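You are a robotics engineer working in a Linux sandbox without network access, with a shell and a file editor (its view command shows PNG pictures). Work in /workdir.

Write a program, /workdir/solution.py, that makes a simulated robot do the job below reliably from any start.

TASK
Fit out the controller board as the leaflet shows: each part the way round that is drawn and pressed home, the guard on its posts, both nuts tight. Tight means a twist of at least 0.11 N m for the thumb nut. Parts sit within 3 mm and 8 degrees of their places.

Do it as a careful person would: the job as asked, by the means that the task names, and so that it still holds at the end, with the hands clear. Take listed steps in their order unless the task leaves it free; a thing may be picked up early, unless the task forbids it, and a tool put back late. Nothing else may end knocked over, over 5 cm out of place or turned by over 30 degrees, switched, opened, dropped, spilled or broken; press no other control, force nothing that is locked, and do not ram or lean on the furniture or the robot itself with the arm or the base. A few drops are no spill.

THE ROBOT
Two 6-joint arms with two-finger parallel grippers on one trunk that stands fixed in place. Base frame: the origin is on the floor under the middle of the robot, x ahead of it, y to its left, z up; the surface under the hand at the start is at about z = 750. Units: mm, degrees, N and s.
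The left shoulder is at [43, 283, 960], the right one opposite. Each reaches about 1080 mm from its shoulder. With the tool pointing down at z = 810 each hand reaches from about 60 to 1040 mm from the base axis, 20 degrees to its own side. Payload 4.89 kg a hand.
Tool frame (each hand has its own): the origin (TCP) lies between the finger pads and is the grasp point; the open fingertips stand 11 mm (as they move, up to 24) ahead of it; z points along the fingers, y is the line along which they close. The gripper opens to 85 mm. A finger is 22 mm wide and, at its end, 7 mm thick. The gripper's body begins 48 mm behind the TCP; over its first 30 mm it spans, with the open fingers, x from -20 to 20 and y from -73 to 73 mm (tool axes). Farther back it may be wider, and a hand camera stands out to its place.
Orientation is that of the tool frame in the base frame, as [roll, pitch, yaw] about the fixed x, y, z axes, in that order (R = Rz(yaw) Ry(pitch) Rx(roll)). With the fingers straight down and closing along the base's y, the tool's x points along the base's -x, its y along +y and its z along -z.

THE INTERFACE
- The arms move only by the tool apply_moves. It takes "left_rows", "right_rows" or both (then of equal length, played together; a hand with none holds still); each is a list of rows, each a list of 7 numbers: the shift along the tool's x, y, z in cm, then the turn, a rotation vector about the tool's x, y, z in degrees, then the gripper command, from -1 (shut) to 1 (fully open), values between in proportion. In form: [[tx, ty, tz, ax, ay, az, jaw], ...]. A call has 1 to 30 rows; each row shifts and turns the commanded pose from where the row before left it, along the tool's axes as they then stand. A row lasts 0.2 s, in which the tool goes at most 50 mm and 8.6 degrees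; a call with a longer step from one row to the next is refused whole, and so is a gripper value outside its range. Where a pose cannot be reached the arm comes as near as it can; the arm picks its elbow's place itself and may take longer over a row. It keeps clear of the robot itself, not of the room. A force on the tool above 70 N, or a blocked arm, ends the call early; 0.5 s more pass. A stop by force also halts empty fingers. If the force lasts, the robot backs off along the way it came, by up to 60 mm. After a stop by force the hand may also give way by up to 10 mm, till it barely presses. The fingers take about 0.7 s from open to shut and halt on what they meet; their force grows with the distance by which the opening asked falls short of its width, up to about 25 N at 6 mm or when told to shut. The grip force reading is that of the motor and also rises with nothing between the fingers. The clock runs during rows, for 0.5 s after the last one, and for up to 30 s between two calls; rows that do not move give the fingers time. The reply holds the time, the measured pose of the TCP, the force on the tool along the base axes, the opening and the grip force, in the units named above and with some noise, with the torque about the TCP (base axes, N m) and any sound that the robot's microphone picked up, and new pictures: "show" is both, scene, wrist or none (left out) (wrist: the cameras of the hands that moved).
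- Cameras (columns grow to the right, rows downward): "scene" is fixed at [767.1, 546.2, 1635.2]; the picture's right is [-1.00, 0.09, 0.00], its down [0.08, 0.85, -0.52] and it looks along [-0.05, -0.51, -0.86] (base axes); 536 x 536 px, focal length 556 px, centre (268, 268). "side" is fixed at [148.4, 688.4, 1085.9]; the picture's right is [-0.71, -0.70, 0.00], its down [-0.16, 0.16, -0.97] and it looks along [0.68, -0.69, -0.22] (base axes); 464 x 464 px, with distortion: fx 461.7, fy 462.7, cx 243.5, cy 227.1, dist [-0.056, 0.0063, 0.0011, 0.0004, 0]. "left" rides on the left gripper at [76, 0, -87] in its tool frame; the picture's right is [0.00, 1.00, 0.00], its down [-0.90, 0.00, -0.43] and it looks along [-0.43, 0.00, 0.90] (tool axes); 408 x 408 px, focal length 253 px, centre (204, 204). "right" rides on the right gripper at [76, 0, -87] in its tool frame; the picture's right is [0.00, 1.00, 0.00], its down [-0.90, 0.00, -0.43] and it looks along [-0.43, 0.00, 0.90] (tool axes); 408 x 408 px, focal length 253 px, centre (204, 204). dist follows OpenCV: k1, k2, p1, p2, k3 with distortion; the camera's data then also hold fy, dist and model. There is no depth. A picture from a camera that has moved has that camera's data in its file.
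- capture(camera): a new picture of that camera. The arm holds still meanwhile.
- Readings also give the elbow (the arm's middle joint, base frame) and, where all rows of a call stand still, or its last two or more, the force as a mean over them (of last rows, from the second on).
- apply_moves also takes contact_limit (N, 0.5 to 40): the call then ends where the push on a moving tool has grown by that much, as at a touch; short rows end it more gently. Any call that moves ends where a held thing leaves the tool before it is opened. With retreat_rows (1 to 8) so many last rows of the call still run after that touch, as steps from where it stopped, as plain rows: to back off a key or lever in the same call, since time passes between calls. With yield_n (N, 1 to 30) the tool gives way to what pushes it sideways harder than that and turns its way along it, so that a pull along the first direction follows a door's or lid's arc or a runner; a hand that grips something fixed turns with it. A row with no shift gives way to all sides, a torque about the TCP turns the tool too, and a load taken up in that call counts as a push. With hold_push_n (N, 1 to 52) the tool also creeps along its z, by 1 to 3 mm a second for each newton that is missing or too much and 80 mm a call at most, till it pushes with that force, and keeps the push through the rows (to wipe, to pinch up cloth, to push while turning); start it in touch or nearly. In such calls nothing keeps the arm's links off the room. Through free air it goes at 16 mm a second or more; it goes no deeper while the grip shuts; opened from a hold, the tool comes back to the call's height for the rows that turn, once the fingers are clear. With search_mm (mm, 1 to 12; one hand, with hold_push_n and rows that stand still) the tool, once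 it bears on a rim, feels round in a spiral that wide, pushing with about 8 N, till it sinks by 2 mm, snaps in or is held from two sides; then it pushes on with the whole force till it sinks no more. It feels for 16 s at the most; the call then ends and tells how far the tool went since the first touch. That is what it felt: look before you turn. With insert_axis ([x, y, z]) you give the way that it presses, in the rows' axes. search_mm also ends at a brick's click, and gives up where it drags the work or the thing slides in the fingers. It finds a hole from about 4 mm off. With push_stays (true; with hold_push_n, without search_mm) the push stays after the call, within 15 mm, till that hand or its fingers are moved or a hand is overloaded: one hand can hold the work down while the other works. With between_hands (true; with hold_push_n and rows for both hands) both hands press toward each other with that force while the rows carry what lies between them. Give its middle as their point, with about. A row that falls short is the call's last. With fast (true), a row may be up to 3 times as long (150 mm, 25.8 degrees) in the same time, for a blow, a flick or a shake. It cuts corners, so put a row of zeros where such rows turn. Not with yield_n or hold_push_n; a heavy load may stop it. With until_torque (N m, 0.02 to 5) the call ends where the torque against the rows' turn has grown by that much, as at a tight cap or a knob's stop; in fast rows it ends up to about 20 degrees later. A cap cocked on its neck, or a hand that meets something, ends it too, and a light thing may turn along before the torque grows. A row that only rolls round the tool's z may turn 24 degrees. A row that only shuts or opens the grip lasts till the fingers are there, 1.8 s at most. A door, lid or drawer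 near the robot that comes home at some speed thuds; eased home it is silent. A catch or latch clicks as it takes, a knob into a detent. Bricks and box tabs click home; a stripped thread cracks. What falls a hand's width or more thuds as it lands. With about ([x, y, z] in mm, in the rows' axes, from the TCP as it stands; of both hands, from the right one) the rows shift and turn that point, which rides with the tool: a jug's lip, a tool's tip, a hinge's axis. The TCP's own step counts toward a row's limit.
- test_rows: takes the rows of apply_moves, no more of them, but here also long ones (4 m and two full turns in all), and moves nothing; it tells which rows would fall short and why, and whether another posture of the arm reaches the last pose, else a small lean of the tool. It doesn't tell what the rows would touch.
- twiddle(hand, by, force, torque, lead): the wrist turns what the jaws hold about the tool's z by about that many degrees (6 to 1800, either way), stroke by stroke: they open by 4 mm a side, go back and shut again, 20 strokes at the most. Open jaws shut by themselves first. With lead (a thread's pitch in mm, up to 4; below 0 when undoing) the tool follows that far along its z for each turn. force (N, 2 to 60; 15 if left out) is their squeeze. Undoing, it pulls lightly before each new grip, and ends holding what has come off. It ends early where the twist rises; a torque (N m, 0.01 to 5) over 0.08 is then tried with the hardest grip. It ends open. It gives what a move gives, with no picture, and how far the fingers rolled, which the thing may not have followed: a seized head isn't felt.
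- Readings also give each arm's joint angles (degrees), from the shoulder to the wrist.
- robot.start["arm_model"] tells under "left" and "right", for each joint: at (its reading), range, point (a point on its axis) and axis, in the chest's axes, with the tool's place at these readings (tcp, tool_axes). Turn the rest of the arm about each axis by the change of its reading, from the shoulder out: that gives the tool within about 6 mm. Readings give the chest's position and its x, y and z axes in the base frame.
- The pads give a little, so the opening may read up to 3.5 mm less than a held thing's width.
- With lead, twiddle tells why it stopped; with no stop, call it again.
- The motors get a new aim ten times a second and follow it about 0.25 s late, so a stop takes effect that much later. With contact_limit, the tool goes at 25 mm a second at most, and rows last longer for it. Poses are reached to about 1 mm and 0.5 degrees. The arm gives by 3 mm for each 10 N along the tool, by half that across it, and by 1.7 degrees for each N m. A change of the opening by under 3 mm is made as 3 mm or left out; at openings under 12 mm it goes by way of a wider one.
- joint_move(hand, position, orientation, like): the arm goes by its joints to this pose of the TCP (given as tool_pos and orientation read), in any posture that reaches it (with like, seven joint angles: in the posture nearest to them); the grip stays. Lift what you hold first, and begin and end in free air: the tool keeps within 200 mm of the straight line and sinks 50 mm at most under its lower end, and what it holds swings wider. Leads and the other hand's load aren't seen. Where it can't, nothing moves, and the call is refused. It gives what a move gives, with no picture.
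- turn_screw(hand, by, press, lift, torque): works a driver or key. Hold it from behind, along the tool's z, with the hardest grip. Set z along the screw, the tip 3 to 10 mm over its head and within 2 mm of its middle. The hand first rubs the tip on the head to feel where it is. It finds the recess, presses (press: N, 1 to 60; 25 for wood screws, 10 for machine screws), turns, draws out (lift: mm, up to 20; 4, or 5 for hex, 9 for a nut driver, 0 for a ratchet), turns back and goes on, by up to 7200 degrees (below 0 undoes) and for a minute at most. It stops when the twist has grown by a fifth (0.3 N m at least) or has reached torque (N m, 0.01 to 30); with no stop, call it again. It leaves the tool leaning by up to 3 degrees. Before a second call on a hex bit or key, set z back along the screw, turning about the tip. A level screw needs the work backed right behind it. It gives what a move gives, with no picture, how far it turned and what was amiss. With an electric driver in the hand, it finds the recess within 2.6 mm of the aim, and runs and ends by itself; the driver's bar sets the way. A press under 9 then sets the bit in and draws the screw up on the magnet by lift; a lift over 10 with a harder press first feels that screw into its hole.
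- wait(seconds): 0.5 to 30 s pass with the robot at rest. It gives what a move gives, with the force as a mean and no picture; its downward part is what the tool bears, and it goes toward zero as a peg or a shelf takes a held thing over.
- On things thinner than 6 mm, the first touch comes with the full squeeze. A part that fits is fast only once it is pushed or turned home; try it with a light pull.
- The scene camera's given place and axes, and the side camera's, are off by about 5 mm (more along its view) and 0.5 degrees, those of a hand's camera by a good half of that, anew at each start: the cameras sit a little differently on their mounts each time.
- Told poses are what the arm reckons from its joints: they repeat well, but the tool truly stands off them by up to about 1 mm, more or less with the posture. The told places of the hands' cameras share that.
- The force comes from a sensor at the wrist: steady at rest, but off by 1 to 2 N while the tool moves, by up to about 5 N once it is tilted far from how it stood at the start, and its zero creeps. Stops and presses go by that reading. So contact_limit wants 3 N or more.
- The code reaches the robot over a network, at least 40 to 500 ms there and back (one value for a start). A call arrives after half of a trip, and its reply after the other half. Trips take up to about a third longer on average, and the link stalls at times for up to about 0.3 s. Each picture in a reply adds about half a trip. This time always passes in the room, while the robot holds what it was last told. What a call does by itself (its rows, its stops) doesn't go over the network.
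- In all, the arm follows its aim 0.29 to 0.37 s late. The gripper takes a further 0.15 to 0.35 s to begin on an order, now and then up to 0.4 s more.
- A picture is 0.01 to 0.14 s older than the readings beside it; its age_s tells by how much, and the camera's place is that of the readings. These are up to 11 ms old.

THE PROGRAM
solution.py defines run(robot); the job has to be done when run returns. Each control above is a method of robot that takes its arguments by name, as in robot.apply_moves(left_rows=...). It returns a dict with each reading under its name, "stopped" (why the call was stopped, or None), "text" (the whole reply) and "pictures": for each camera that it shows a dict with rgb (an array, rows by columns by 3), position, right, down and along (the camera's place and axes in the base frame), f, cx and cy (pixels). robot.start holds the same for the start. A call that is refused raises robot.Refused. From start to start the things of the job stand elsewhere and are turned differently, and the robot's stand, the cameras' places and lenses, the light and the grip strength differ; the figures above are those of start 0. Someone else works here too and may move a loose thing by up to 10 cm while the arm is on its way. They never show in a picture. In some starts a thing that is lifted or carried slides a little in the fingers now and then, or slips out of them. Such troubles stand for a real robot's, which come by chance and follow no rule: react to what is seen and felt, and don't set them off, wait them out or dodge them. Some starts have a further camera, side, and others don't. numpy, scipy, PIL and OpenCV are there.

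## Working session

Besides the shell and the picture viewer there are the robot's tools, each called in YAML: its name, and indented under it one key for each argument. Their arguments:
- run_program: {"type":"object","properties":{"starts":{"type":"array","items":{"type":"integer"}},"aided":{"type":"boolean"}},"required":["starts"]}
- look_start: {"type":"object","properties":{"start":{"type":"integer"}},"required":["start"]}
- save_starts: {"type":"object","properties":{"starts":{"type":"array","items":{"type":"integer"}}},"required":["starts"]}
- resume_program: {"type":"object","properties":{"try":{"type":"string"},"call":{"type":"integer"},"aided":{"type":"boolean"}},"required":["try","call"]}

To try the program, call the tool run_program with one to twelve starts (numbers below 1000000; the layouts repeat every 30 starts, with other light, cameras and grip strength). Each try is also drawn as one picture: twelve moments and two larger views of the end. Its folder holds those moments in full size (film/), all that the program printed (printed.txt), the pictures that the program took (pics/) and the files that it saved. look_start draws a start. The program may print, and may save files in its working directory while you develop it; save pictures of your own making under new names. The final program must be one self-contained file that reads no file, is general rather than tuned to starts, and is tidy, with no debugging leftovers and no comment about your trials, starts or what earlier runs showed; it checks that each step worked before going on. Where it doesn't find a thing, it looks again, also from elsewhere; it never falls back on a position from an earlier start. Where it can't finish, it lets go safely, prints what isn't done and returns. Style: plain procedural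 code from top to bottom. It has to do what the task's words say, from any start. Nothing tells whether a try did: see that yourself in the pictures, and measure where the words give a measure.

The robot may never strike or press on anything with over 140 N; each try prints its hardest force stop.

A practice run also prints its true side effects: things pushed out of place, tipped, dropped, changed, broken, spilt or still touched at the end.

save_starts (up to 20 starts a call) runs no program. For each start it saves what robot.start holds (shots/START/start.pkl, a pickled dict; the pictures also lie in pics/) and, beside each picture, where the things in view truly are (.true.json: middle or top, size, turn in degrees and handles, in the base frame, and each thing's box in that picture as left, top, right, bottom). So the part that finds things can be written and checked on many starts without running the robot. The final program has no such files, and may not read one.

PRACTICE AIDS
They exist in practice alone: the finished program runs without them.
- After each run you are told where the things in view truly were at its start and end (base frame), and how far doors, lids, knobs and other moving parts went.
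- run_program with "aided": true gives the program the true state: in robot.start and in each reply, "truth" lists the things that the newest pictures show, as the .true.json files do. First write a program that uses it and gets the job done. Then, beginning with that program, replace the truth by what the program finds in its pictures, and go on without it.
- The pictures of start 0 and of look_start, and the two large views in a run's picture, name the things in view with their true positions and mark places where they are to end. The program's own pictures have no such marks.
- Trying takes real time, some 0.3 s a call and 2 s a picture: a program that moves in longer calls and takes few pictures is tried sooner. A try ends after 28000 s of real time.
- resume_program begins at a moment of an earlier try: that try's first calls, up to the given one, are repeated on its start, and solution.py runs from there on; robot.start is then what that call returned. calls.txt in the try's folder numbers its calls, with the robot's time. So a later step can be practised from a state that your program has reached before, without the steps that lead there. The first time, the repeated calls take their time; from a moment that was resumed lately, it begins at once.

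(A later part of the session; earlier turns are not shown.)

View /workdir/pics/m_a.png

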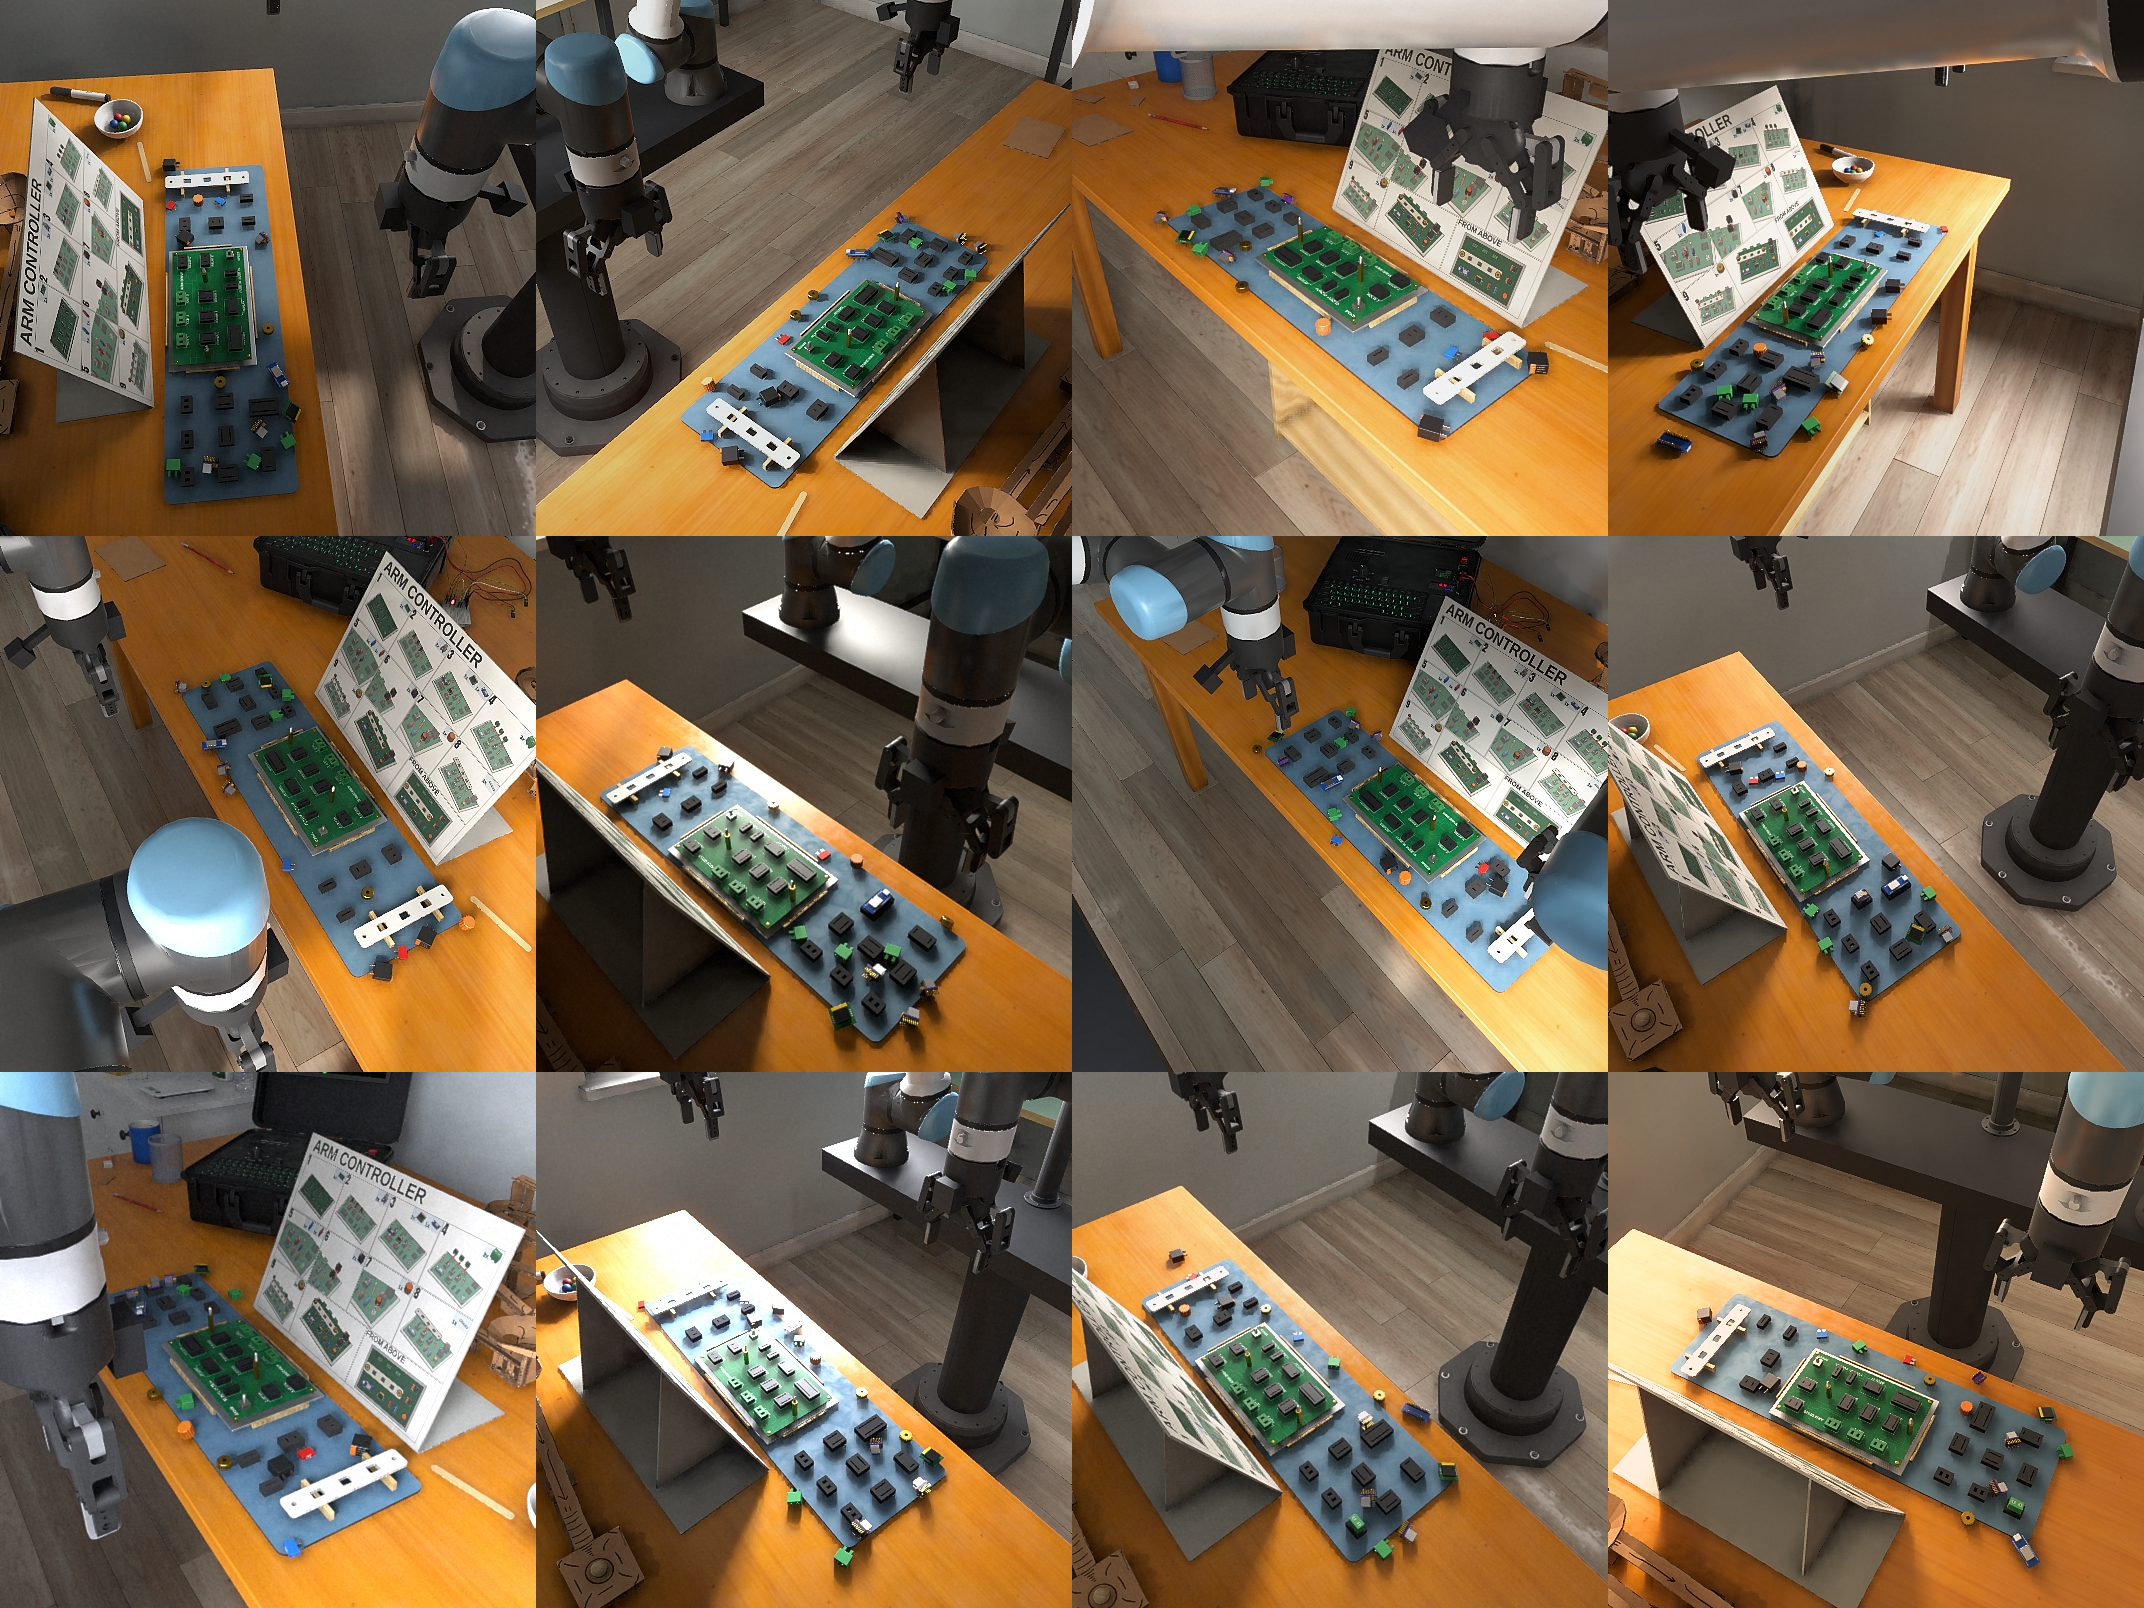

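View /workdir/pics/m_b.png

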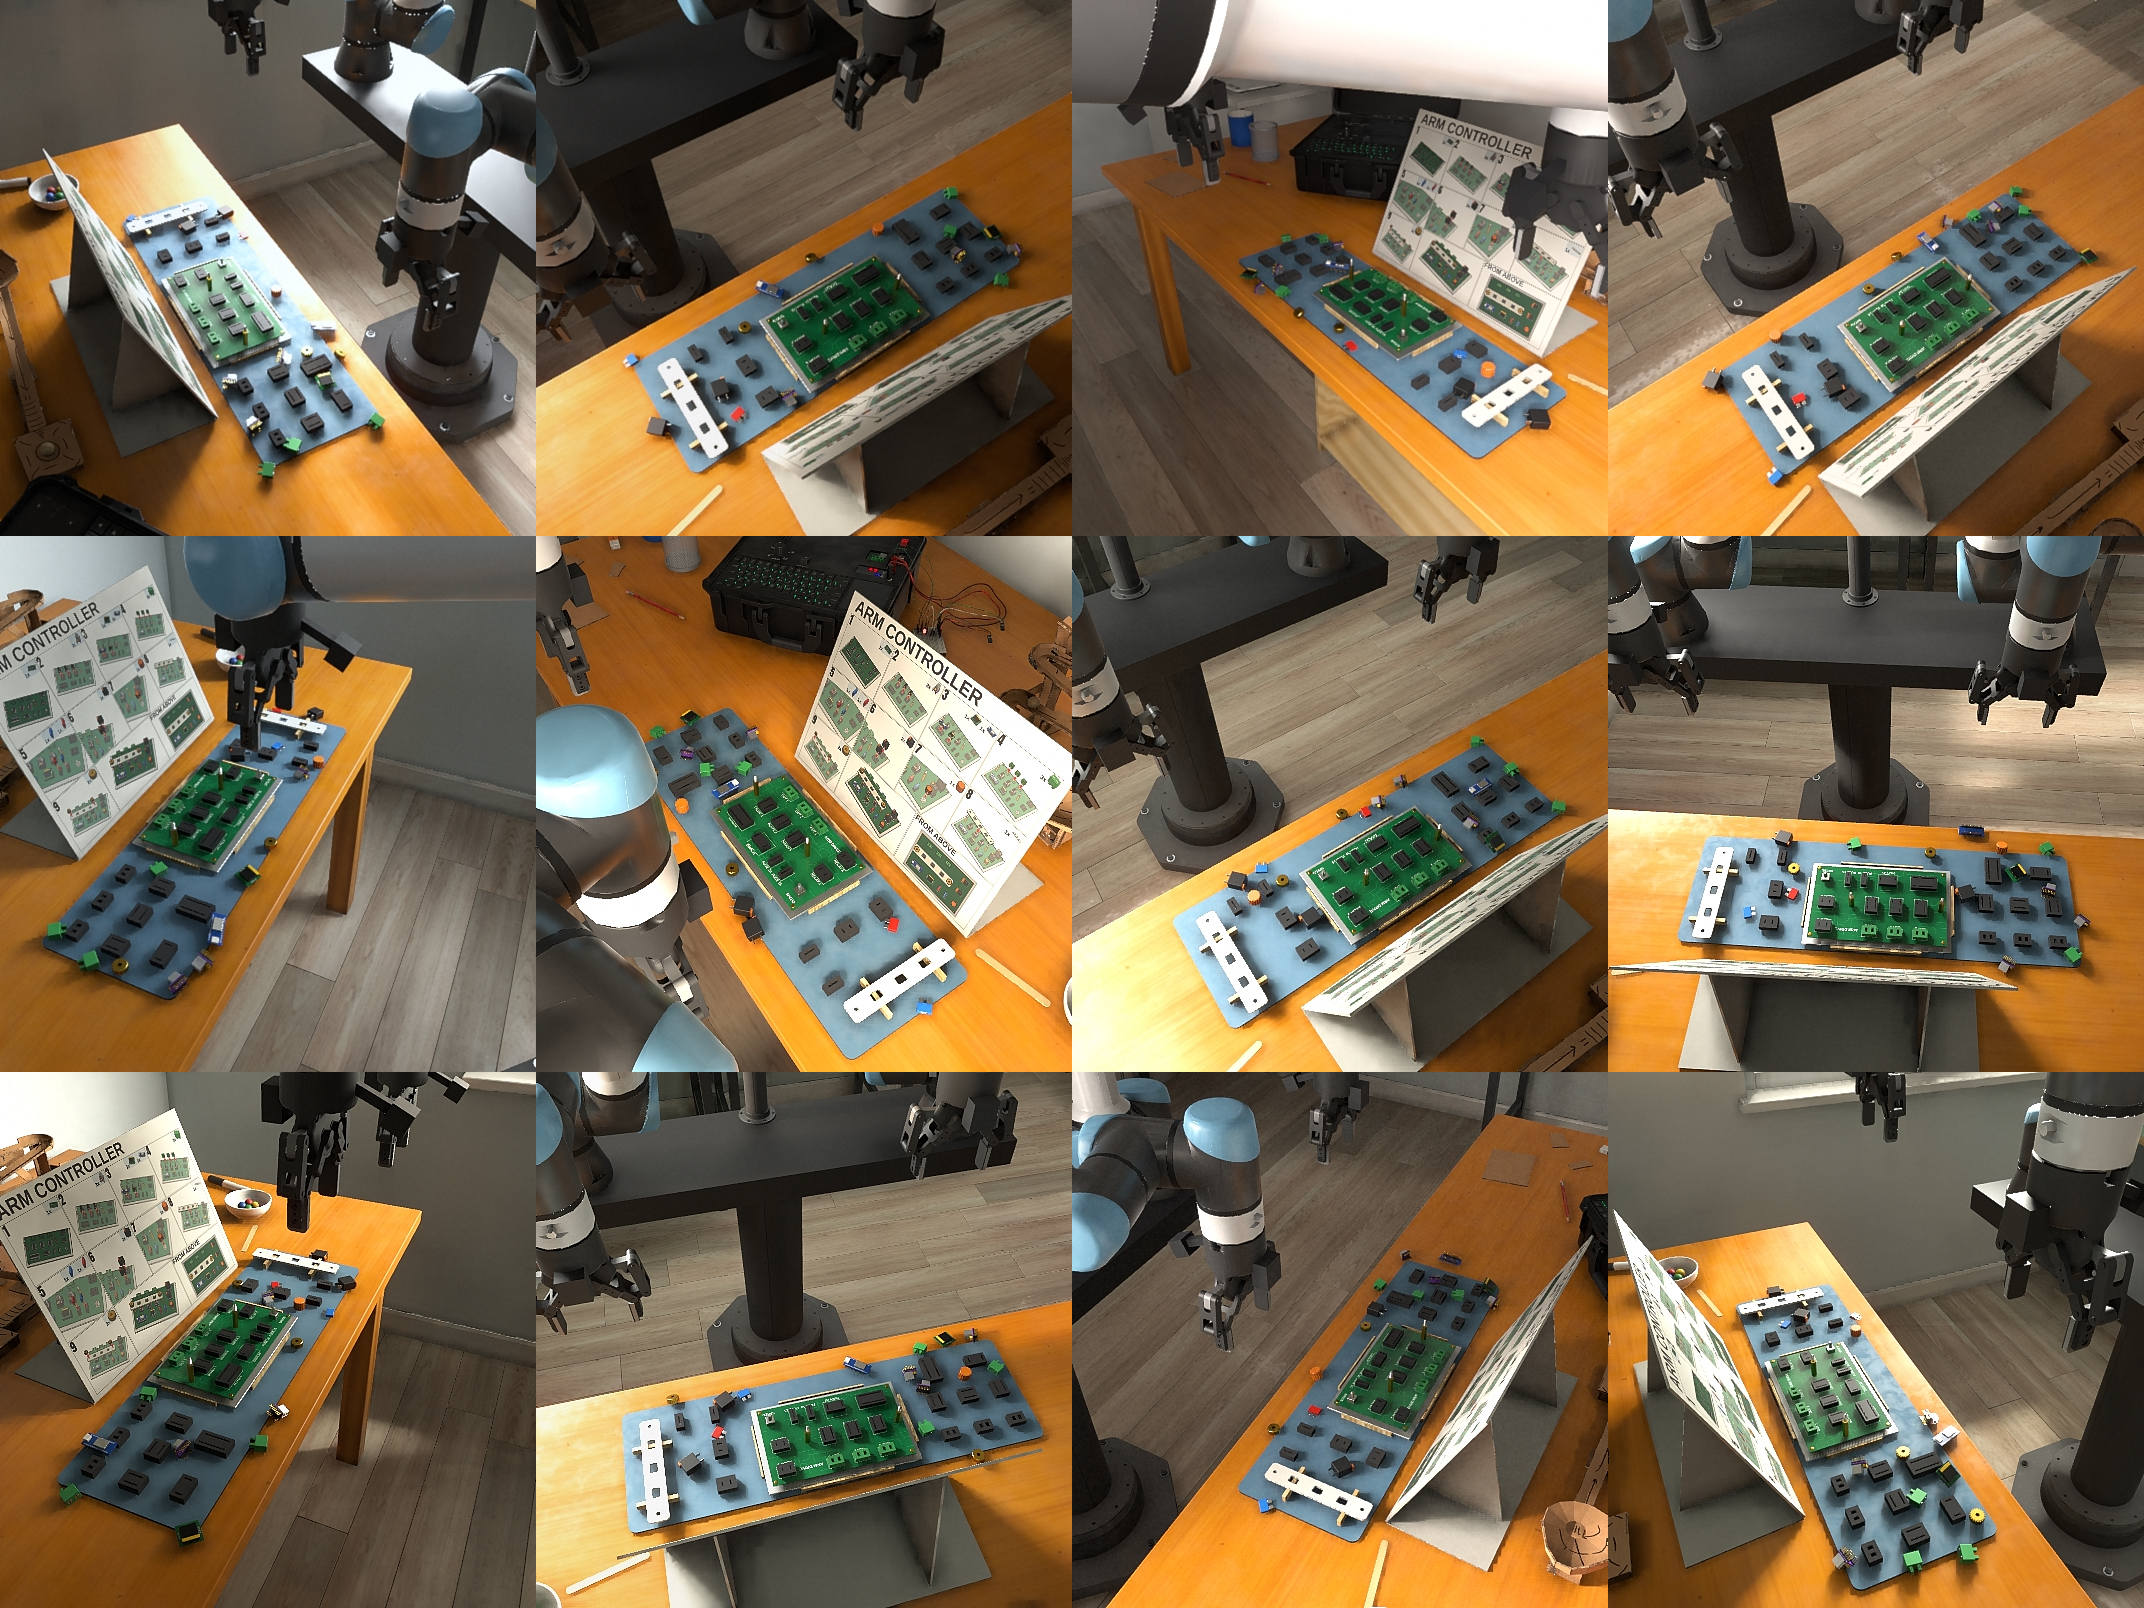

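```bash
cd /workdir; cat > /tmp/t.py <<'E'
import json,glob,collections
by=collections.defaultdict(list)
for i in range(30):
    seen={}
    for f in glob.glob(f'shots/{i}/pics/*.true.json'):
        for t in json.load(open(f))['things']:
            seen[(t['name'],tuple(t.get('centre',t.get('top',[]))))]=t
    for k,t in seen.items(): by[t['name']].append((i,t))
for n,l in by.items():
    print('==',n,l[0][1].get('size'),len(l), set(k for _,t in l for k in t))
    print('; '.join(f"{i}:{[int(x) for x in t['centre']]} y{int(t.get('yaw',0))} t{t.get('tilt')}" for i,t in l) if n in('driver guard','processor module','display module') else collections.Counter((t.get('tilt'),t['centre'][2]) for i,t in l).most_common())
E
python3 /tmp/t.py
```

```text
== driver guard [166.0, 30.0, 4.0] 30 {'size', 'foot_top_z', 'tilt', 'yaw', 'centre', 'box', 'name'}
0:[815, -175, 768] y0 t0; 1:[815, -225, 768] y0 t0; 2:[765, -225, 768] y0 t0; 3:[665, -325, 768] y0 t0; 4:[815, -275, 768] y0 t0; 5:[665, -225, 768] y0 t0; 6:[715, -125, 768] y0 t0; 7:[865, -325, 768] y0 t0; 8:[865, -275, 768] y0 t0; 9:[765, -225, 768] y0 t0; 10:[815, -325, 768] y0 t0; 11:[715, -225, 768] y0 t0; 12:[715, -125, 768] y0 t0; 13:[665, -125, 768] y0 t0; 14:[765, -275, 768] y0 t0; 15:[765, -325, 768] y0 t0; 16:[765, -225, 768] y0 t0; 17:[815, -175, 768] y0 t0; 18:[815, -225, 768] y0 t0; 19:[715, -175, 768] y0 t0; 20:[715, -275, 768] y0 t0; 21:[765, -325, 768] y0 t0; 22:[765, -125, 768] y0 t0; 23:[765, -275, 768] y0 t0; 24:[715, -175, 768] y0 t0; 25:[865, -125, 768] y0 t0; 26:[865, -225, 768] y0 t0; 27:[765, -225, 768] y0 t0; 28:[715, -225, 768] y0 t0; 29:[765, -275, 768] y0 t0
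== processor module [45.0, 19.0, 14.0] 30 {'size', 'foot_top_z', 'tilt', 'yaw', 'centre', 'box', 'name'}
0:[714, 240, 761] y-64 t0; 1:[697, 214, 761] y27 t11; 2:[778, 381, 760] y115 t8; 3:[682, 307, 757] y5 t180; 4:[703, 165, 761] y161 t0; 5:[592, 240, 766] y0 t0; 6:[654, 308, 761] y173 t0; 7:[792, 140, 766] y0 t0; 8:[808, 226, 763] y65 t11; 9:[647, -29, 761] y14 t11; 10:[665, 147, 757] y112 t180; 11:[813, 368, 759] y53 t15; 12:[587, 270, 759] y158 t7; 13:[559, 77, 761] y32 t0; 14:[788, 160, 763] y-49 t8; 15:[656, 63, 761] y-178 t0; 16:[650, 260, 761] y-71 t17; 17:[792, 241, 761] y-176 t0; 18:[783, 285, 761] y90 t0; 19:[559, 257, 757] y88 t180; 20:[777, 252, 762] y178 t8; 21:[655, 23, 761] y49 t0; 22:[730, 508, 757] y176 t180; 23:[637, 155, 760] y-158 t7; 24:[642, 290, 766] y0 t0; 25:[912, 481, 759] y-37 t15; 26:[784, 372, 761] y-42 t13; 27:[699, 360, 763] y-107 t9; 28:[623, 195, 761] y-84 t0; 29:[665, 127, 761] y-63 t0
== display module [28.0, 28.0, 15.0] 30 {'size', 'foot_top_z', 'tilt', 'yaw', 'centre', 'box', 'name'}
0:[700, 300, 760] y61 t33; 1:[712, 290, 761] y77 t0; 2:[647, 291, 759] y-142 t10; 3:[542, 125, 758] y93 t30; 4:[860, 262, 762] y162 t30; 5:[754, 318, 759] y152 t10; 6:[642, 479, 759] y-73 t10; 7:[819, 230, 762] y119 t21; 8:[959, 308, 759] y-17 t10; 9:[656, 337, 759] y-172 t10; 10:[704, 256, 759] y143 t10; 11:[590, 330, 759] y-152 t10; 12:[646, 378, 761] y170 t0; 13:[680, 463, 761] y170 t0; 14:[639, 247, 757] y-63 t0; 15:[853, 273, 759] y87 t10; 16:[655, 157, 759] y160 t10; 17:[825, 427, 757] y14 t0; 18:[882, 226, 762] y-88 t30; 19:[645, 329, 761] y31 t0; 20:[605, 322, 757] y43 t0; 21:[637, 187, 759] y-165 t10; 22:[830, 453, 762] y91 t31; 23:[671, 219, 762] y-157 t30; 24:[625, 334, 761] y93 t0; 25:[779, 381, 761] y13 t0; 26:[811, 249, 766] y-45 t0; 27:[689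, 300, 765] y-22 t31; 28:[666, 330, 761] y-180 t0; 29:[799, 258, 762] y-71 t22
== driver module [16.0, 21.0, 23.0] 90 {'size', 'foot_top_z', 'tilt', 'yaw', 'centre', 'box', 'name'}
[((103, 761.0), 52), ((103, 757.0), 10), ((120, 760.0), 3), ((103, 764.0), 2), ((103, 759.0), 2), ((85, 758.0), 2), ((85, 761.0), 2), ((0, 771.0), 2), ((103, 760.0), 2), ((96, 760.0), 1), ((101, 760.0), 1), ((103, 765.0), 1), ((103, 758.0), 1), ((180, 762.0), 1), ((102, 761.0), 1), ((100, 760.0), 1), ((88, 759.0), 1), ((101, 762.0), 1), ((81, 759.0), 1), ((120, 761.0), 1), ((108, 758.0), 1), ((91, 761.0), 1)]
== terminal plug [20.0, 12.0, 23.0] 90 {'size', 'foot_top_z', 'tilt', 'yaw', 'centre', 'box', 'name'}
[((90, 760.0), 62), ((90, 756.0), 5), ((90, 758.0), 5), ((100, 759.0), 3), ((85, 758.0), 2), ((97, 759.0), 2), ((0, 769.0), 2), ((73, 757.0), 2), ((104, 760.0), 1), ((84, 758.0), 1), ((99, 759.0), 1), ((102, 760.0), 1), ((93, 757.0), 1), ((77, 758.0), 1), ((80, 759.0), 1)]
== red fuse [6.0, 19.0, 19.0] 30 {'size', 'foot_top_z', 'tilt', 'yaw', 'centre', 'box', 'name'}
[((90, 757.0), 27), ((97, 754.0), 1), ((88, 755.0), 1), ((80, 755.0), 1)]
== blue fuse [6.0, 19.0, 19.0] 30 {'size', 'foot_top_z', 'tilt', 'yaw', 'centre', 'box', 'name'}
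[((90, 757.0), 26), ((90, 753.0), 1), ((88, 755.0), 1), ((90, 755.0), 1), ((99, 756.0), 1)]
== relay [23.0, 16.0, 35.0] 60 {'size', 'foot_top_z', 'tilt', 'yaw', 'centre', 'box', 'name'}
[((90, 762.0), 43), ((96, 761.0), 3), ((100, 760.0), 2), ((91, 760.0), 1), ((99, 762.0), 1), ((95, 761.0), 1), ((100, 761.0), 1), ((95, 760.0), 1), ((90, 758.0), 1), ((85, 760.0), 1), ((87, 761.0), 1), ((83, 760.0), 1), ((0, 774.0), 1), ((94, 760.0), 1), ((90, 760.0), 1)]
== speed knob [20.0, 20.0, 16.0] 30 {'size', 'foot_top_z', 'tilt', 'yaw', 'centre', 'box', 'name'}
[((0, 762.0), 24), ((20, 761.0), 3), ((24, 761.0), 1), ((13, 760.0), 1), ((17, 761.0), 1)]
== thumb nut [20.0, 20.0, 12.0] 60 {'size', 'foot_top_z', 'tilt', 'yaw', 'centre', 'box', 'name'}
[((0, 760.0), 43), ((4, 756.0), 5), ((0, 756.0), 3), ((27, 758.0), 2), ((37, 758.0), 2), ((31, 758.0), 2), ((24, 758.0), 1), ((39, 759.0), 1), ((5, 756.0), 1)]
```

```bash
cd /workdir; cat > /tmp/t.py <<'E'
import pickle,numpy as np
from PIL import Image
d=pickle.load(open('shots/0/start.pkl','rb'))
def ray(p,u,v):
    r=p['along']+p['right']*(u-p['cx'])/p['f']+p['down']*(v-p['cy'])/p['f']
    return np.array(p['position']),r/np.linalg.norm(r)
def tri(rs):
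    A=sum(np.eye(3)-np.outer(r,r) for o,r in rs);b=sum((np.eye(3)-np.outer(r,r))@o for o,r in rs)
    return np.linalg.solve(A,b)
P=d['pictures']
for a,b in (((15,355),(67,148)),((37,97),(214,140))):
    print(tri([ray(P['scene'],*a),ray(P['side'],*b)]))
for a,z in (((153,408),750),((152,210),750),((173,250),765),((248,247),765),((171,365),765),((252,362),765),((165,503),754),((299,494),754),((165,168),754),((263,165),754)):
    o,r=ray(P['scene'],*a);print(a,o+r*(z-o[2])/r[2])
Image.fromarray(P['side']['rgb']).resize((1392,1392),Image.LANCZOS).save('pics/a.png')
E
python3 /tmp/t.py
```

```text
[1034.54449462  278.32236318 1036.5643902 ]
[1059.34137793 -134.92592234 1043.59478019]
(153, 408) [926.94646218 260.27283628 750.        ]
(152, 210) [ 934.47833624 -140.29228095  750.        ]
(173, 250) [891.29269196 -31.63085861 765.        ]
(248, 247) [751.63108921 -25.39379896 765.        ]
(171, 365) [895.61196403 195.38560025 765.        ]
(252, 362) [761.86112995 202.50533769 765.        ]
(165, 503) [906.62324535 406.01409774 754.        ]
(299, 494) [708.37407868 411.891042   754.        ]
(165, 168) [ 908.47486717 -243.93276893  754.        ]
(263, 165) [ 705.24742475 -233.31349538  754.        ]
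```

```bash
mkdir -p /workdir/dev; cd /workdir; cat > dev/base.py <<'E'
import time, pickle
import numpy as np
from scipy.spatial.transform import Rotation as Rot
CAM_T = np.array([76., 0, -87])
DOWN = np.diag([-1., 1, -1])
def rot(axis, deg):
    a = np.array({'x':(1,0,0),'y':(0,1,0),'z':(0,0,1)}.get(axis, axis) if isinstance(axis,str) else axis, float)
    return Rot.from_rotvec(a/np.linalg.norm(a)*np.radians(deg)).as_matrix()
class S: pass
def init(robot):
    S.robot = robot; S.last = robot.start; S.log = []
    S.cmd = {h: pose(h) for h in ('left','right')}
    S.jaw = {h: robot.start[h+'_width']/42.5-1 for h in ('left','right')}
    for h in S.jaw: S.jaw[h] = float(np.clip(S.jaw[h], -1, 1))
def pose(h, r=None):
    r = r or S.last
    return np.array(r[h+'_tool_pos']), Rot.from_euler('xyz', r[h+'_orientation'], degrees=True).as_matrix()
def rows_to(p0, R0, p1, R1, jaw, step=45, turn=8, n=None):
    rv = Rot.from_matrix(R0.T@R1).as_rotvec()
    n = n or max(1, int(np.ceil(max(np.linalg.norm(p1-p0)/step, np.degrees(np.linalg.norm(rv))/turn))))
    out = []; R = R0
    for i in range(n):
        out.append([*(R.T@(p1-p0)/n/10), *np.degrees(rv/n), jaw])
        R = R@Rot.from_rotvec(rv/n).as_matrix()
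    return [[float(x) for x in r] for r in out]
def move(h, p, R=None, width=None, step=45, turn=8, still=0, **kw):
    p0, R0 = S.cmd[h]; p = np.array(p, float); R = R0 if R is None else R
    if width is not None: S.jaw[h] = float(np.clip(width/42.5-1, -1, 1))
    rows = rows_to(p0, R0, p, R, S.jaw[h], step, turn) + [[0,0,0,0,0,0,S.jaw[h]]]*still
    for i in range(0, len(rows), 30):
        k = dict(kw)
        if i+30 < len(rows): k.pop('show', None)
        S.last = S.robot.apply_moves(**{h+'_rows': rows[i:i+30]}, **k)
        if S.last['stopped']:
            print('stopped', S.last['stopped']); S.cmd[h] = pose(h); return S.last
    S.cmd[h] = (p, R)
    return S.last
def look(h, cam, R, tag='', width=None):
    r = move(h, np.array(cam)-R@CAM_T, R, width=width, still=2, show='wrist')
    pic = dict(r['pictures'][h]); pic['tag'] = tag; pic['hand'] = h; pic['tcp'], pic['R'] = pose(h); pic['width'] = r[h+'_width']
    pic['truth'] = r.get('truth')
    S.log.append(pic)
    return pic
def save(name='log.pkl'):
    pickle.dump(S.log, open(name, 'wb'))
E
cat dev/base.py - > solution.py <<'E'
def run(robot):
    init(robot)
    t0=time.time()
    h='left'
    print(robot.start.get('truth'))
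    R = rot('y', -44)@DOWN
    n = np.array([-.94,0,.35]); up = np.array([.35,0,.94]); c=np.array([987,65,895.])
    move(h,[700,200,1000],R)
    for v in (70,-20,-90):
        for y in ((150,50,-50,-150) if v!=-20 else (-150,-50,50,150)):
            p=look(h, c+n*160+up*(v-25 if v>-80 else v+0)+[0,y,0], R, 'leaf')
            print(S.last[h+'_tool_pos'], S.cmd[h][0].round(1), S.last[h+'_joint angles'],S.last['time'],time.time()-t0)
    move(h,[700,100,950],DOWN)
    R = rot('y', 25.4)@DOWN
    for y in (350,250,150,50,-50,-150):
        look(h,[810,y,960],R,'top')
        print(S.last[h+'_tool_pos'], S.cmd[h][0].round(1), S.last[h+'_joint angles'],S.last['time'],time.time()-t0)
    print(S.last['text'])
    save()
E
```

```text
(no output)
```

run_program:
  starts: [0]
  aided: true

```text
start 0: the program ran to its end; ended at 36 s after 20 calls; force stops 0; side effects: none; picture: runs/004_start0/film.png
truly, at the start (base frame, mm): driver guard middle [815.0, -175.0, 768.0], turned 0.0 degrees; processor module middle [714.0, 240.0, 761.0], turned -64.0 degrees; display module middle [700.0, 300.0, 760.0], turned 61.0 degrees; driver module middle [717.0, -29.0, 761.0], turned 35.0 degrees; driver module middle [751.0, 324.0, 761.0], turned 137.0 degrees; driver module middle [829.0, 372.0, 764.0], turned 24.0 degrees; terminal plug middle [885.0, 370.0, 760.0], turned -6.0 degrees; terminal plug middle [711.0, 345.0, 760.0], turned -155.0 degrees; terminal plug middle [767.0, 371.0, 760.0], turned -121.0 degrees; red fuse middle [886.0, -125.0, 757.0], turned 28.0 degrees; blue fuse middle [794.0, -126.0, 757.0], turned 20.0 degrees; relay middle [864.0, -45.0, 762.0], turned -127.0 degrees; relay middle [888.0, -229.0, 760.0], turned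 86.0 degrees; speed knob middle [835.0, -130.0, 762.0], turned 116.0 degrees; thumb nut middle [809.0, 244.0, 760.0], turned -47.0 degrees; thumb nut middle [723.0, 156.0, 760.0], turned -15.0 degrees
truly, at the end (base frame, mm): driver guard middle [815.0, -175.0, 768.0], turned 0.0 degrees; processor module middle [714.0, 240.0, 761.0], turned -64.0 degrees; display module middle [700.0, 300.0, 760.0], turned 61.0 degrees; driver module middle [717.0, -29.0, 761.0], turned 35.0 degrees; driver module middle [751.0, 324.0, 761.0], turned 137.0 degrees; driver module middle [829.0, 372.0, 764.0], turned 24.0 degrees; terminal plug middle [885.0, 370.0, 760.0], turned -6.0 degrees; terminal plug middle [711.0, 345.0, 760.0], turned -155.0 degrees; terminal plug middle [767.0, 371.0, 760.0], turned -121.0 degrees; red fuse middle [886.0, -125.0, 757.0], turned 28.0 degrees; blue fuse middle [794.0, -126.0, 757.0], turned 20.0 degrees; relay middle [864.0, -45.0, 762.0], turned -127.0 degrees; relay middle [888.0, -229.0, 760.0], turned 86.0 degrees; speed knob middle [835.0, -130.0, 762.0], turned 116.0 degrees; thumb nut middle [809.0, 244.0, 760.0], turned -47.0 degrees; thumb nut middle [723.0, 156.0, 760.0], turned -15.0 degrees
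7, 983.2] [967.5 -85.  983.5] [25.4, 78.8, 0.0, 4.1, 123.9, 107.3, 19.1] 9.8 6.751905918121338
[934.8, -79.9, 899.1] [936.  -85.  898.9] [26.3, 70.1, 0.0, 34.3, 145.4, 107.9, 19.8] 11.7 8.56319546699524
[935.5, 20.1, 899.4] [936.   15.  898.9] [20.0, 60.6, 0.0, 53.8, 156.8, 103.7, 14.9] 13.6 10.274122476577759
[935.6, 120.0, 899.4] [936.  115.  898.9] [12.9, 54.7, 0.0, 66.1, 164.1, 98.8, 9.6] 15.4 11.77660322189331
[936.1, 219.4, 899.1] [936.  215.  898.9] [5.3, 50.9, 0.0, 74.0, 168.8, 93.6, 4.0] 17.3 13.454899311065674
[919.8, 219.9, 856.5] [920.2 215.  856.6] [5.4, 52.7, 0.0, 78.0, 174.7, 93.7, 4.1] 19.0 14.985949277877808
[919.3, 119.7, 856.6] [920.2 115.  856.6] [13.2, 56.3, 0.0, 70.3, 169.9, 99.1, 9.8] 20.9 16.80755352973938
[919.3, 19.7, 856.3] [920.2  15.  856.6] [20.4, 61.8, 0.0, 58.5, 162.5, 103.9, 15.2] 22.7 18.794745922088623
[919.7, -80.1, 856.9] [920.2 -85.  856.6] [26.8, 70.2, 0.0, 40.4, 151.4, 108.2, 20.2] 24.6 20.796537160873413
[841.2, 355.3, 848.8] [841.3 350.  848.8] [-4.6, 67.9, 0.0, 23.5, 66.3, 91.7, -4.0] 29.5 23.92834448814392
[840.8, 254.9, 848.4] [841.3 250.  848.8] [2.0, 74.4, 0.0, 10.5, 59.4, 89.2, 1.9] 31.4 25.37967538833618
[839.3, 221.7, 848.3] [841.3 150.  848.8] [4.1, 78.2, 0.0, 2.5, 55.8, 88.2, 3.8] 32.9 26.7320454120636
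[838.0, 211.0, 847.9] [841.3  50.  848.8] [4.8, 78.9, 0.0, 1.1, 55.3, 87.9, 4.4] 34.0 27.711706161499023
[835.6, 200.2, 848.1] [841.3 -50.  848.8] [5.5, 78.9, 0.0, 1.1, 55.4, 87.6, 5.1] 35.1 28.73500394821167
[834.9, 189.4, 847.7] [ 841.3 -150.   848.8] [6.2, 77.8, 0.0, 3.6, 57.2, 87.3, 5.7] 36.2 29.945558071136475
time: 36.2
left_tool_pos: [834.9, 189.4, 847.7]
left_orientation: [-179.9, -24.3, -179.9]
left_wrist_force: [0.3, 0.3, -0.1]
left_moment: [-0.03, 0.05, 0.0]
left_width: 85.2
left_gripper_force: 0.1
left_joint angles: [6.2, 77.8, 0.0, 3.6, 57.2, 87.3, 5.7]
left_elbow: [472.0, 368.1, 1049.9]
left hand out of reach, approached as far as the arm can: row 1 (row 1: joint 3 at its end (1 is at the shoulder); short by 23.0 mm and 0.0 degrees)
right_tool_pos: [679.5, -311.3, 1077.3]
right_orientation: [-180.0, 0.0, -180.0]
right_wrist_force: [0.0, -0.3, 0.3]
right_moment: [0.04, 0.03, 0.01]
right_width: 85.2
right_gripper_force: 0.1
right_joint angles: [-2.3, 17.2, 0.0, 79.7, 96.8, 90.0, -2.3]
right_elbow: [186.0, -417.9, 1366.1]
left joints allow a turn about the tool's z of: [180.0, -170.0]
chest position: [0.0, -0.4, 960.0]
chest axes: [[1.0, 0.0, 0.0001], [0.0, 1.0, 0.0002], [-0.0001, -0.0002, 1.0]]
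```

```bash
cd /workdir; ls runs/004_start0 runs/004_start0/pics; cut -c1-250 runs/004_start0/printed.txt | head -8; cat runs/004_start0/calls.txt | cut -c1-200| head -30; python3 -c "
import pickle
from PIL import Image
L=pickle.load(open('runs/004_start0/log.pkl','rb'))
W=Image.new('RGB',(408*4,408*3))
for i,p in enumerate(L[:12]):
    W.paste(Image.fromarray(p['rgb']),(408*(i%4 if i//4!=1 else 3-i%4),408*(i//4)))
W.save('pics/a.png')
"
```

```text
runs/004_start0:
calls.txt
film
film.png
log.pkl
pics
printed.txt
solution.py

runs/004_start0/pics:
000_left.json
000_left.png
000_right.json
000_right.png
000_scene.json
000_scene.png
000_side.json
000_side.png
002_left.json
002_left.png
003_left.json
003_left.png
005_left.json
005_left.png
006_left.json
006_left.png
007_left.json
007_left.png
009_left.json
009_left.png
010_left.json
010_left.png
011_left.json
011_left.png
013_left.json
013_left.png
014_left.json
014_left.png
015_left.json
015_left.png
017_left.json
017_left.png
019_left.json
019_left.png
021_left.json
021_left.png
022_left.json
022_left.png
023_left.json
023_left.png
024_left.json
024_left.png
026_left.json
026_left.png
[{'name': 'driver guard', 'centre': [815.0, -175.0, 768.0], 'size': [166.0, 30.0, 4.0], 'yaw': 0.0, 'tilt': 0, 'foot_top_z': [766.0, 770.0]}, {'name': 'processor module', 'centre': [714.0, 240.0, 761.0], 'size': [45.0, 19.0, 14.0], 'yaw': -64.0, 'til
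[967.0, 215.2, 983.5] [967.5 215.  983.5] [5.4, 49.0, 0.0, 63.6, 156.4, 93.7, 4.1] 4.3 2.8410232067108154
[967.5, 114.9, 983.8] [967.5 115.  983.5] [12.7, 53.8, 0.0, 54.3, 151.4, 98.7, 9.4] 6.2 4.187629461288452
[967.0, 15.0, 983.5] [967.5  15.  983.5] [19.6, 61.3, 0.0, 39.6, 143.2, 103.4, 14.5] 8.1 5.526918649673462
[966.3, -79.7, 983.2] [967.5 -85.  983.5] [25.4, 78.8, 0.0, 4.1, 123.9, 107.3, 19.1] 9.8 6.751905918121338
[934.8, -79.9, 899.1] [936.  -85.  898.9] [26.3, 70.1, 0.0, 34.3, 145.4, 107.9, 19.8] 11.7 8.56319546699524
[935.5, 20.1, 899.4] [936.   15.  898.9] [20.0, 60.6, 0.0, 53.8, 156.8, 103.7, 14.9] 13.6 10.274122476577759
[935.6, 120.0, 899.4] [936.  115.  898.9] [12.9, 54.7, 0.0, 66.1, 164.1, 98.8, 9.6] 15.4 11.77660322189331
1 1.9 s apply_moves
2 4.3 s apply_moves
3 6.2 s apply_moves
4 8.1 s apply_moves
5 9.8 s apply_moves
6 11.7 s apply_moves
7 13.6 s apply_moves
8 15.4 s apply_moves
9 17.3 s apply_moves
10 19.0 s apply_moves
11 20.9 s apply_moves
12 22.7 s apply_moves
13 24.6 s apply_moves
14 26.9 s apply_moves
15 29.5 s apply_moves
16 31.4 s apply_moves
17 32.9 s apply_moves
18 34.0 s apply_moves
19 35.1 s apply_moves
20 36.2 s apply_moves
```

View /workdir/pics/a.png

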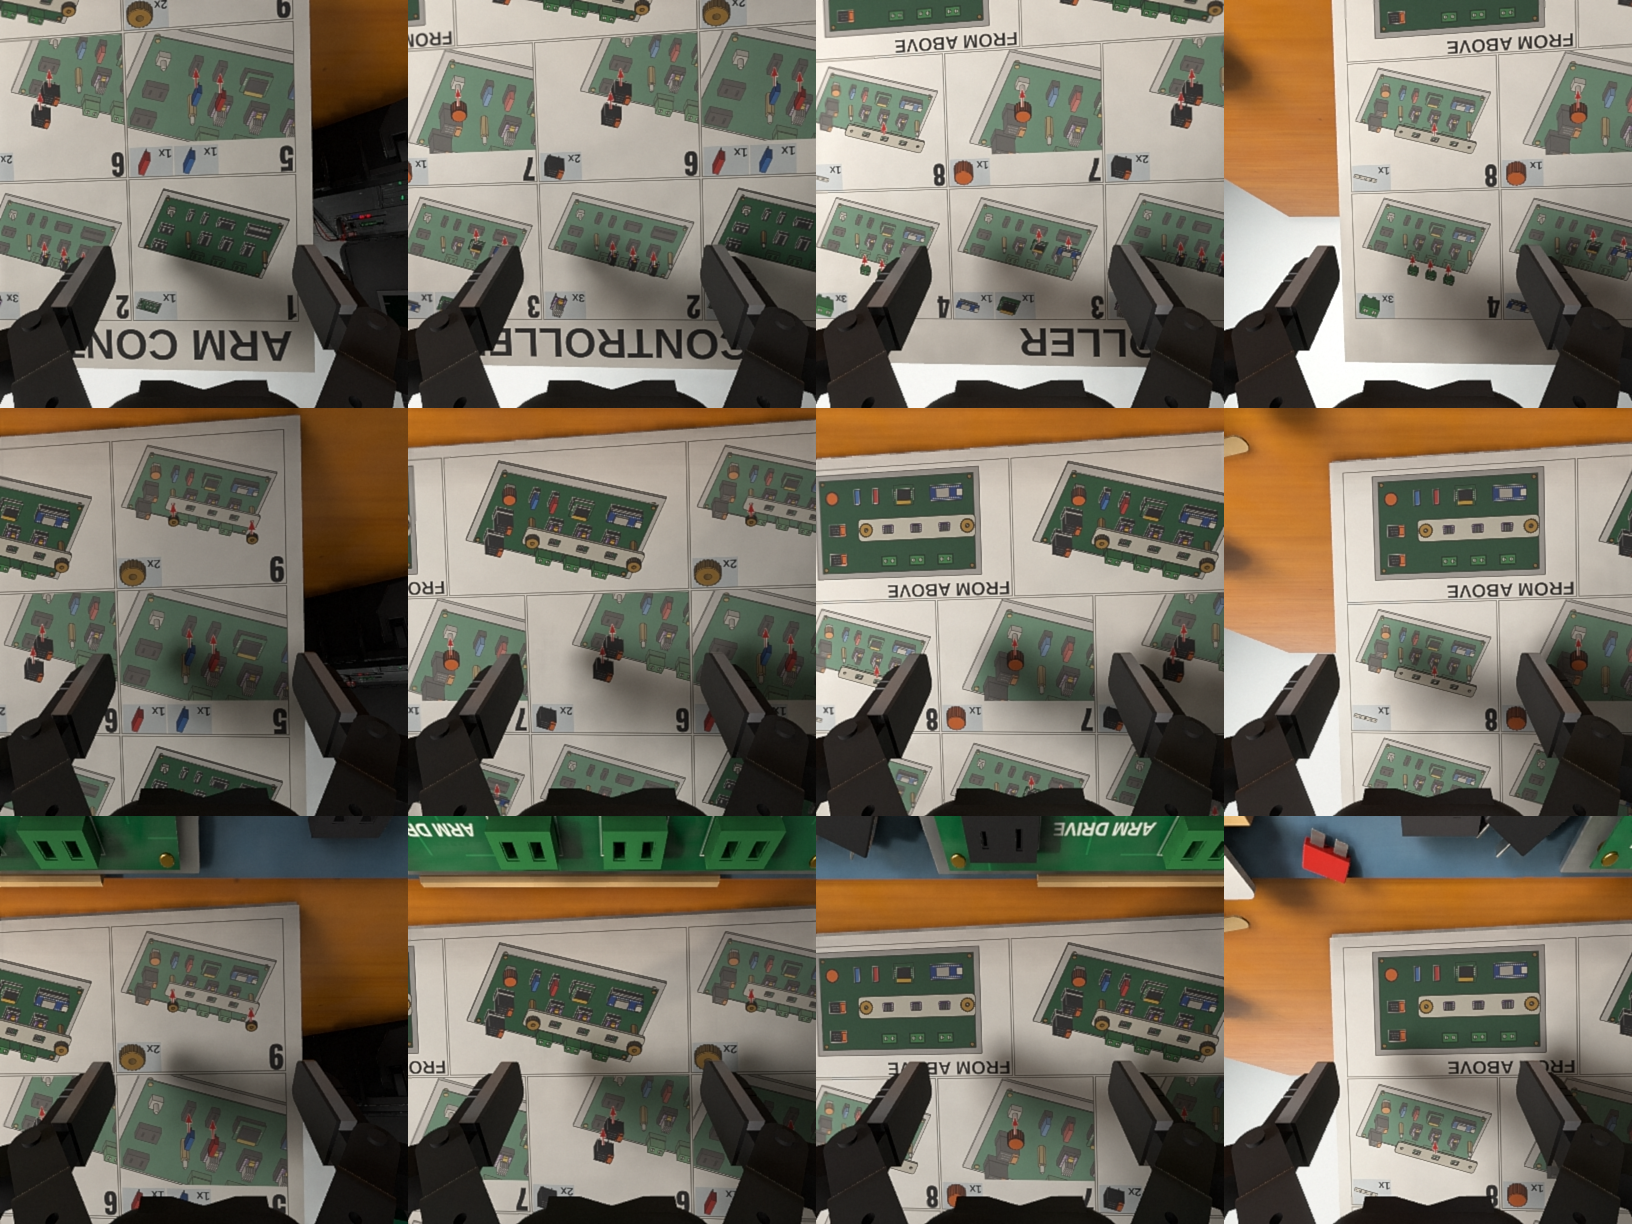

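```bash
cd /workdir; python3 -c "
import pickle
from PIL import Image
L=pickle.load(open('runs/004_start0/log.pkl','rb'))
def c(i,b,s): 
    im=Image.fromarray(L[i]['rgb']).crop(b); return im.resize((im.width*s,im.height*s),Image.LANCZOS).rotate(180)
W=Image.new('RGB',(1500,1500))
W.paste(c(11,(140,120,340,250),6),(0,0))
W.paste(c(9,(50,135,260,260),6),(0,780))
W.save('pics/a.png')
W=Image.new('RGB',(408*4,408*4))
for i,p in enumerate(L[12:16]):
    W.paste(Image.fromarray(p['rgb']).resize((816,816),Image.LANCZOS),(816*(i%2),816*(i//2)))
W.save('pics/b.png')
"
```

```text
(no output)
```

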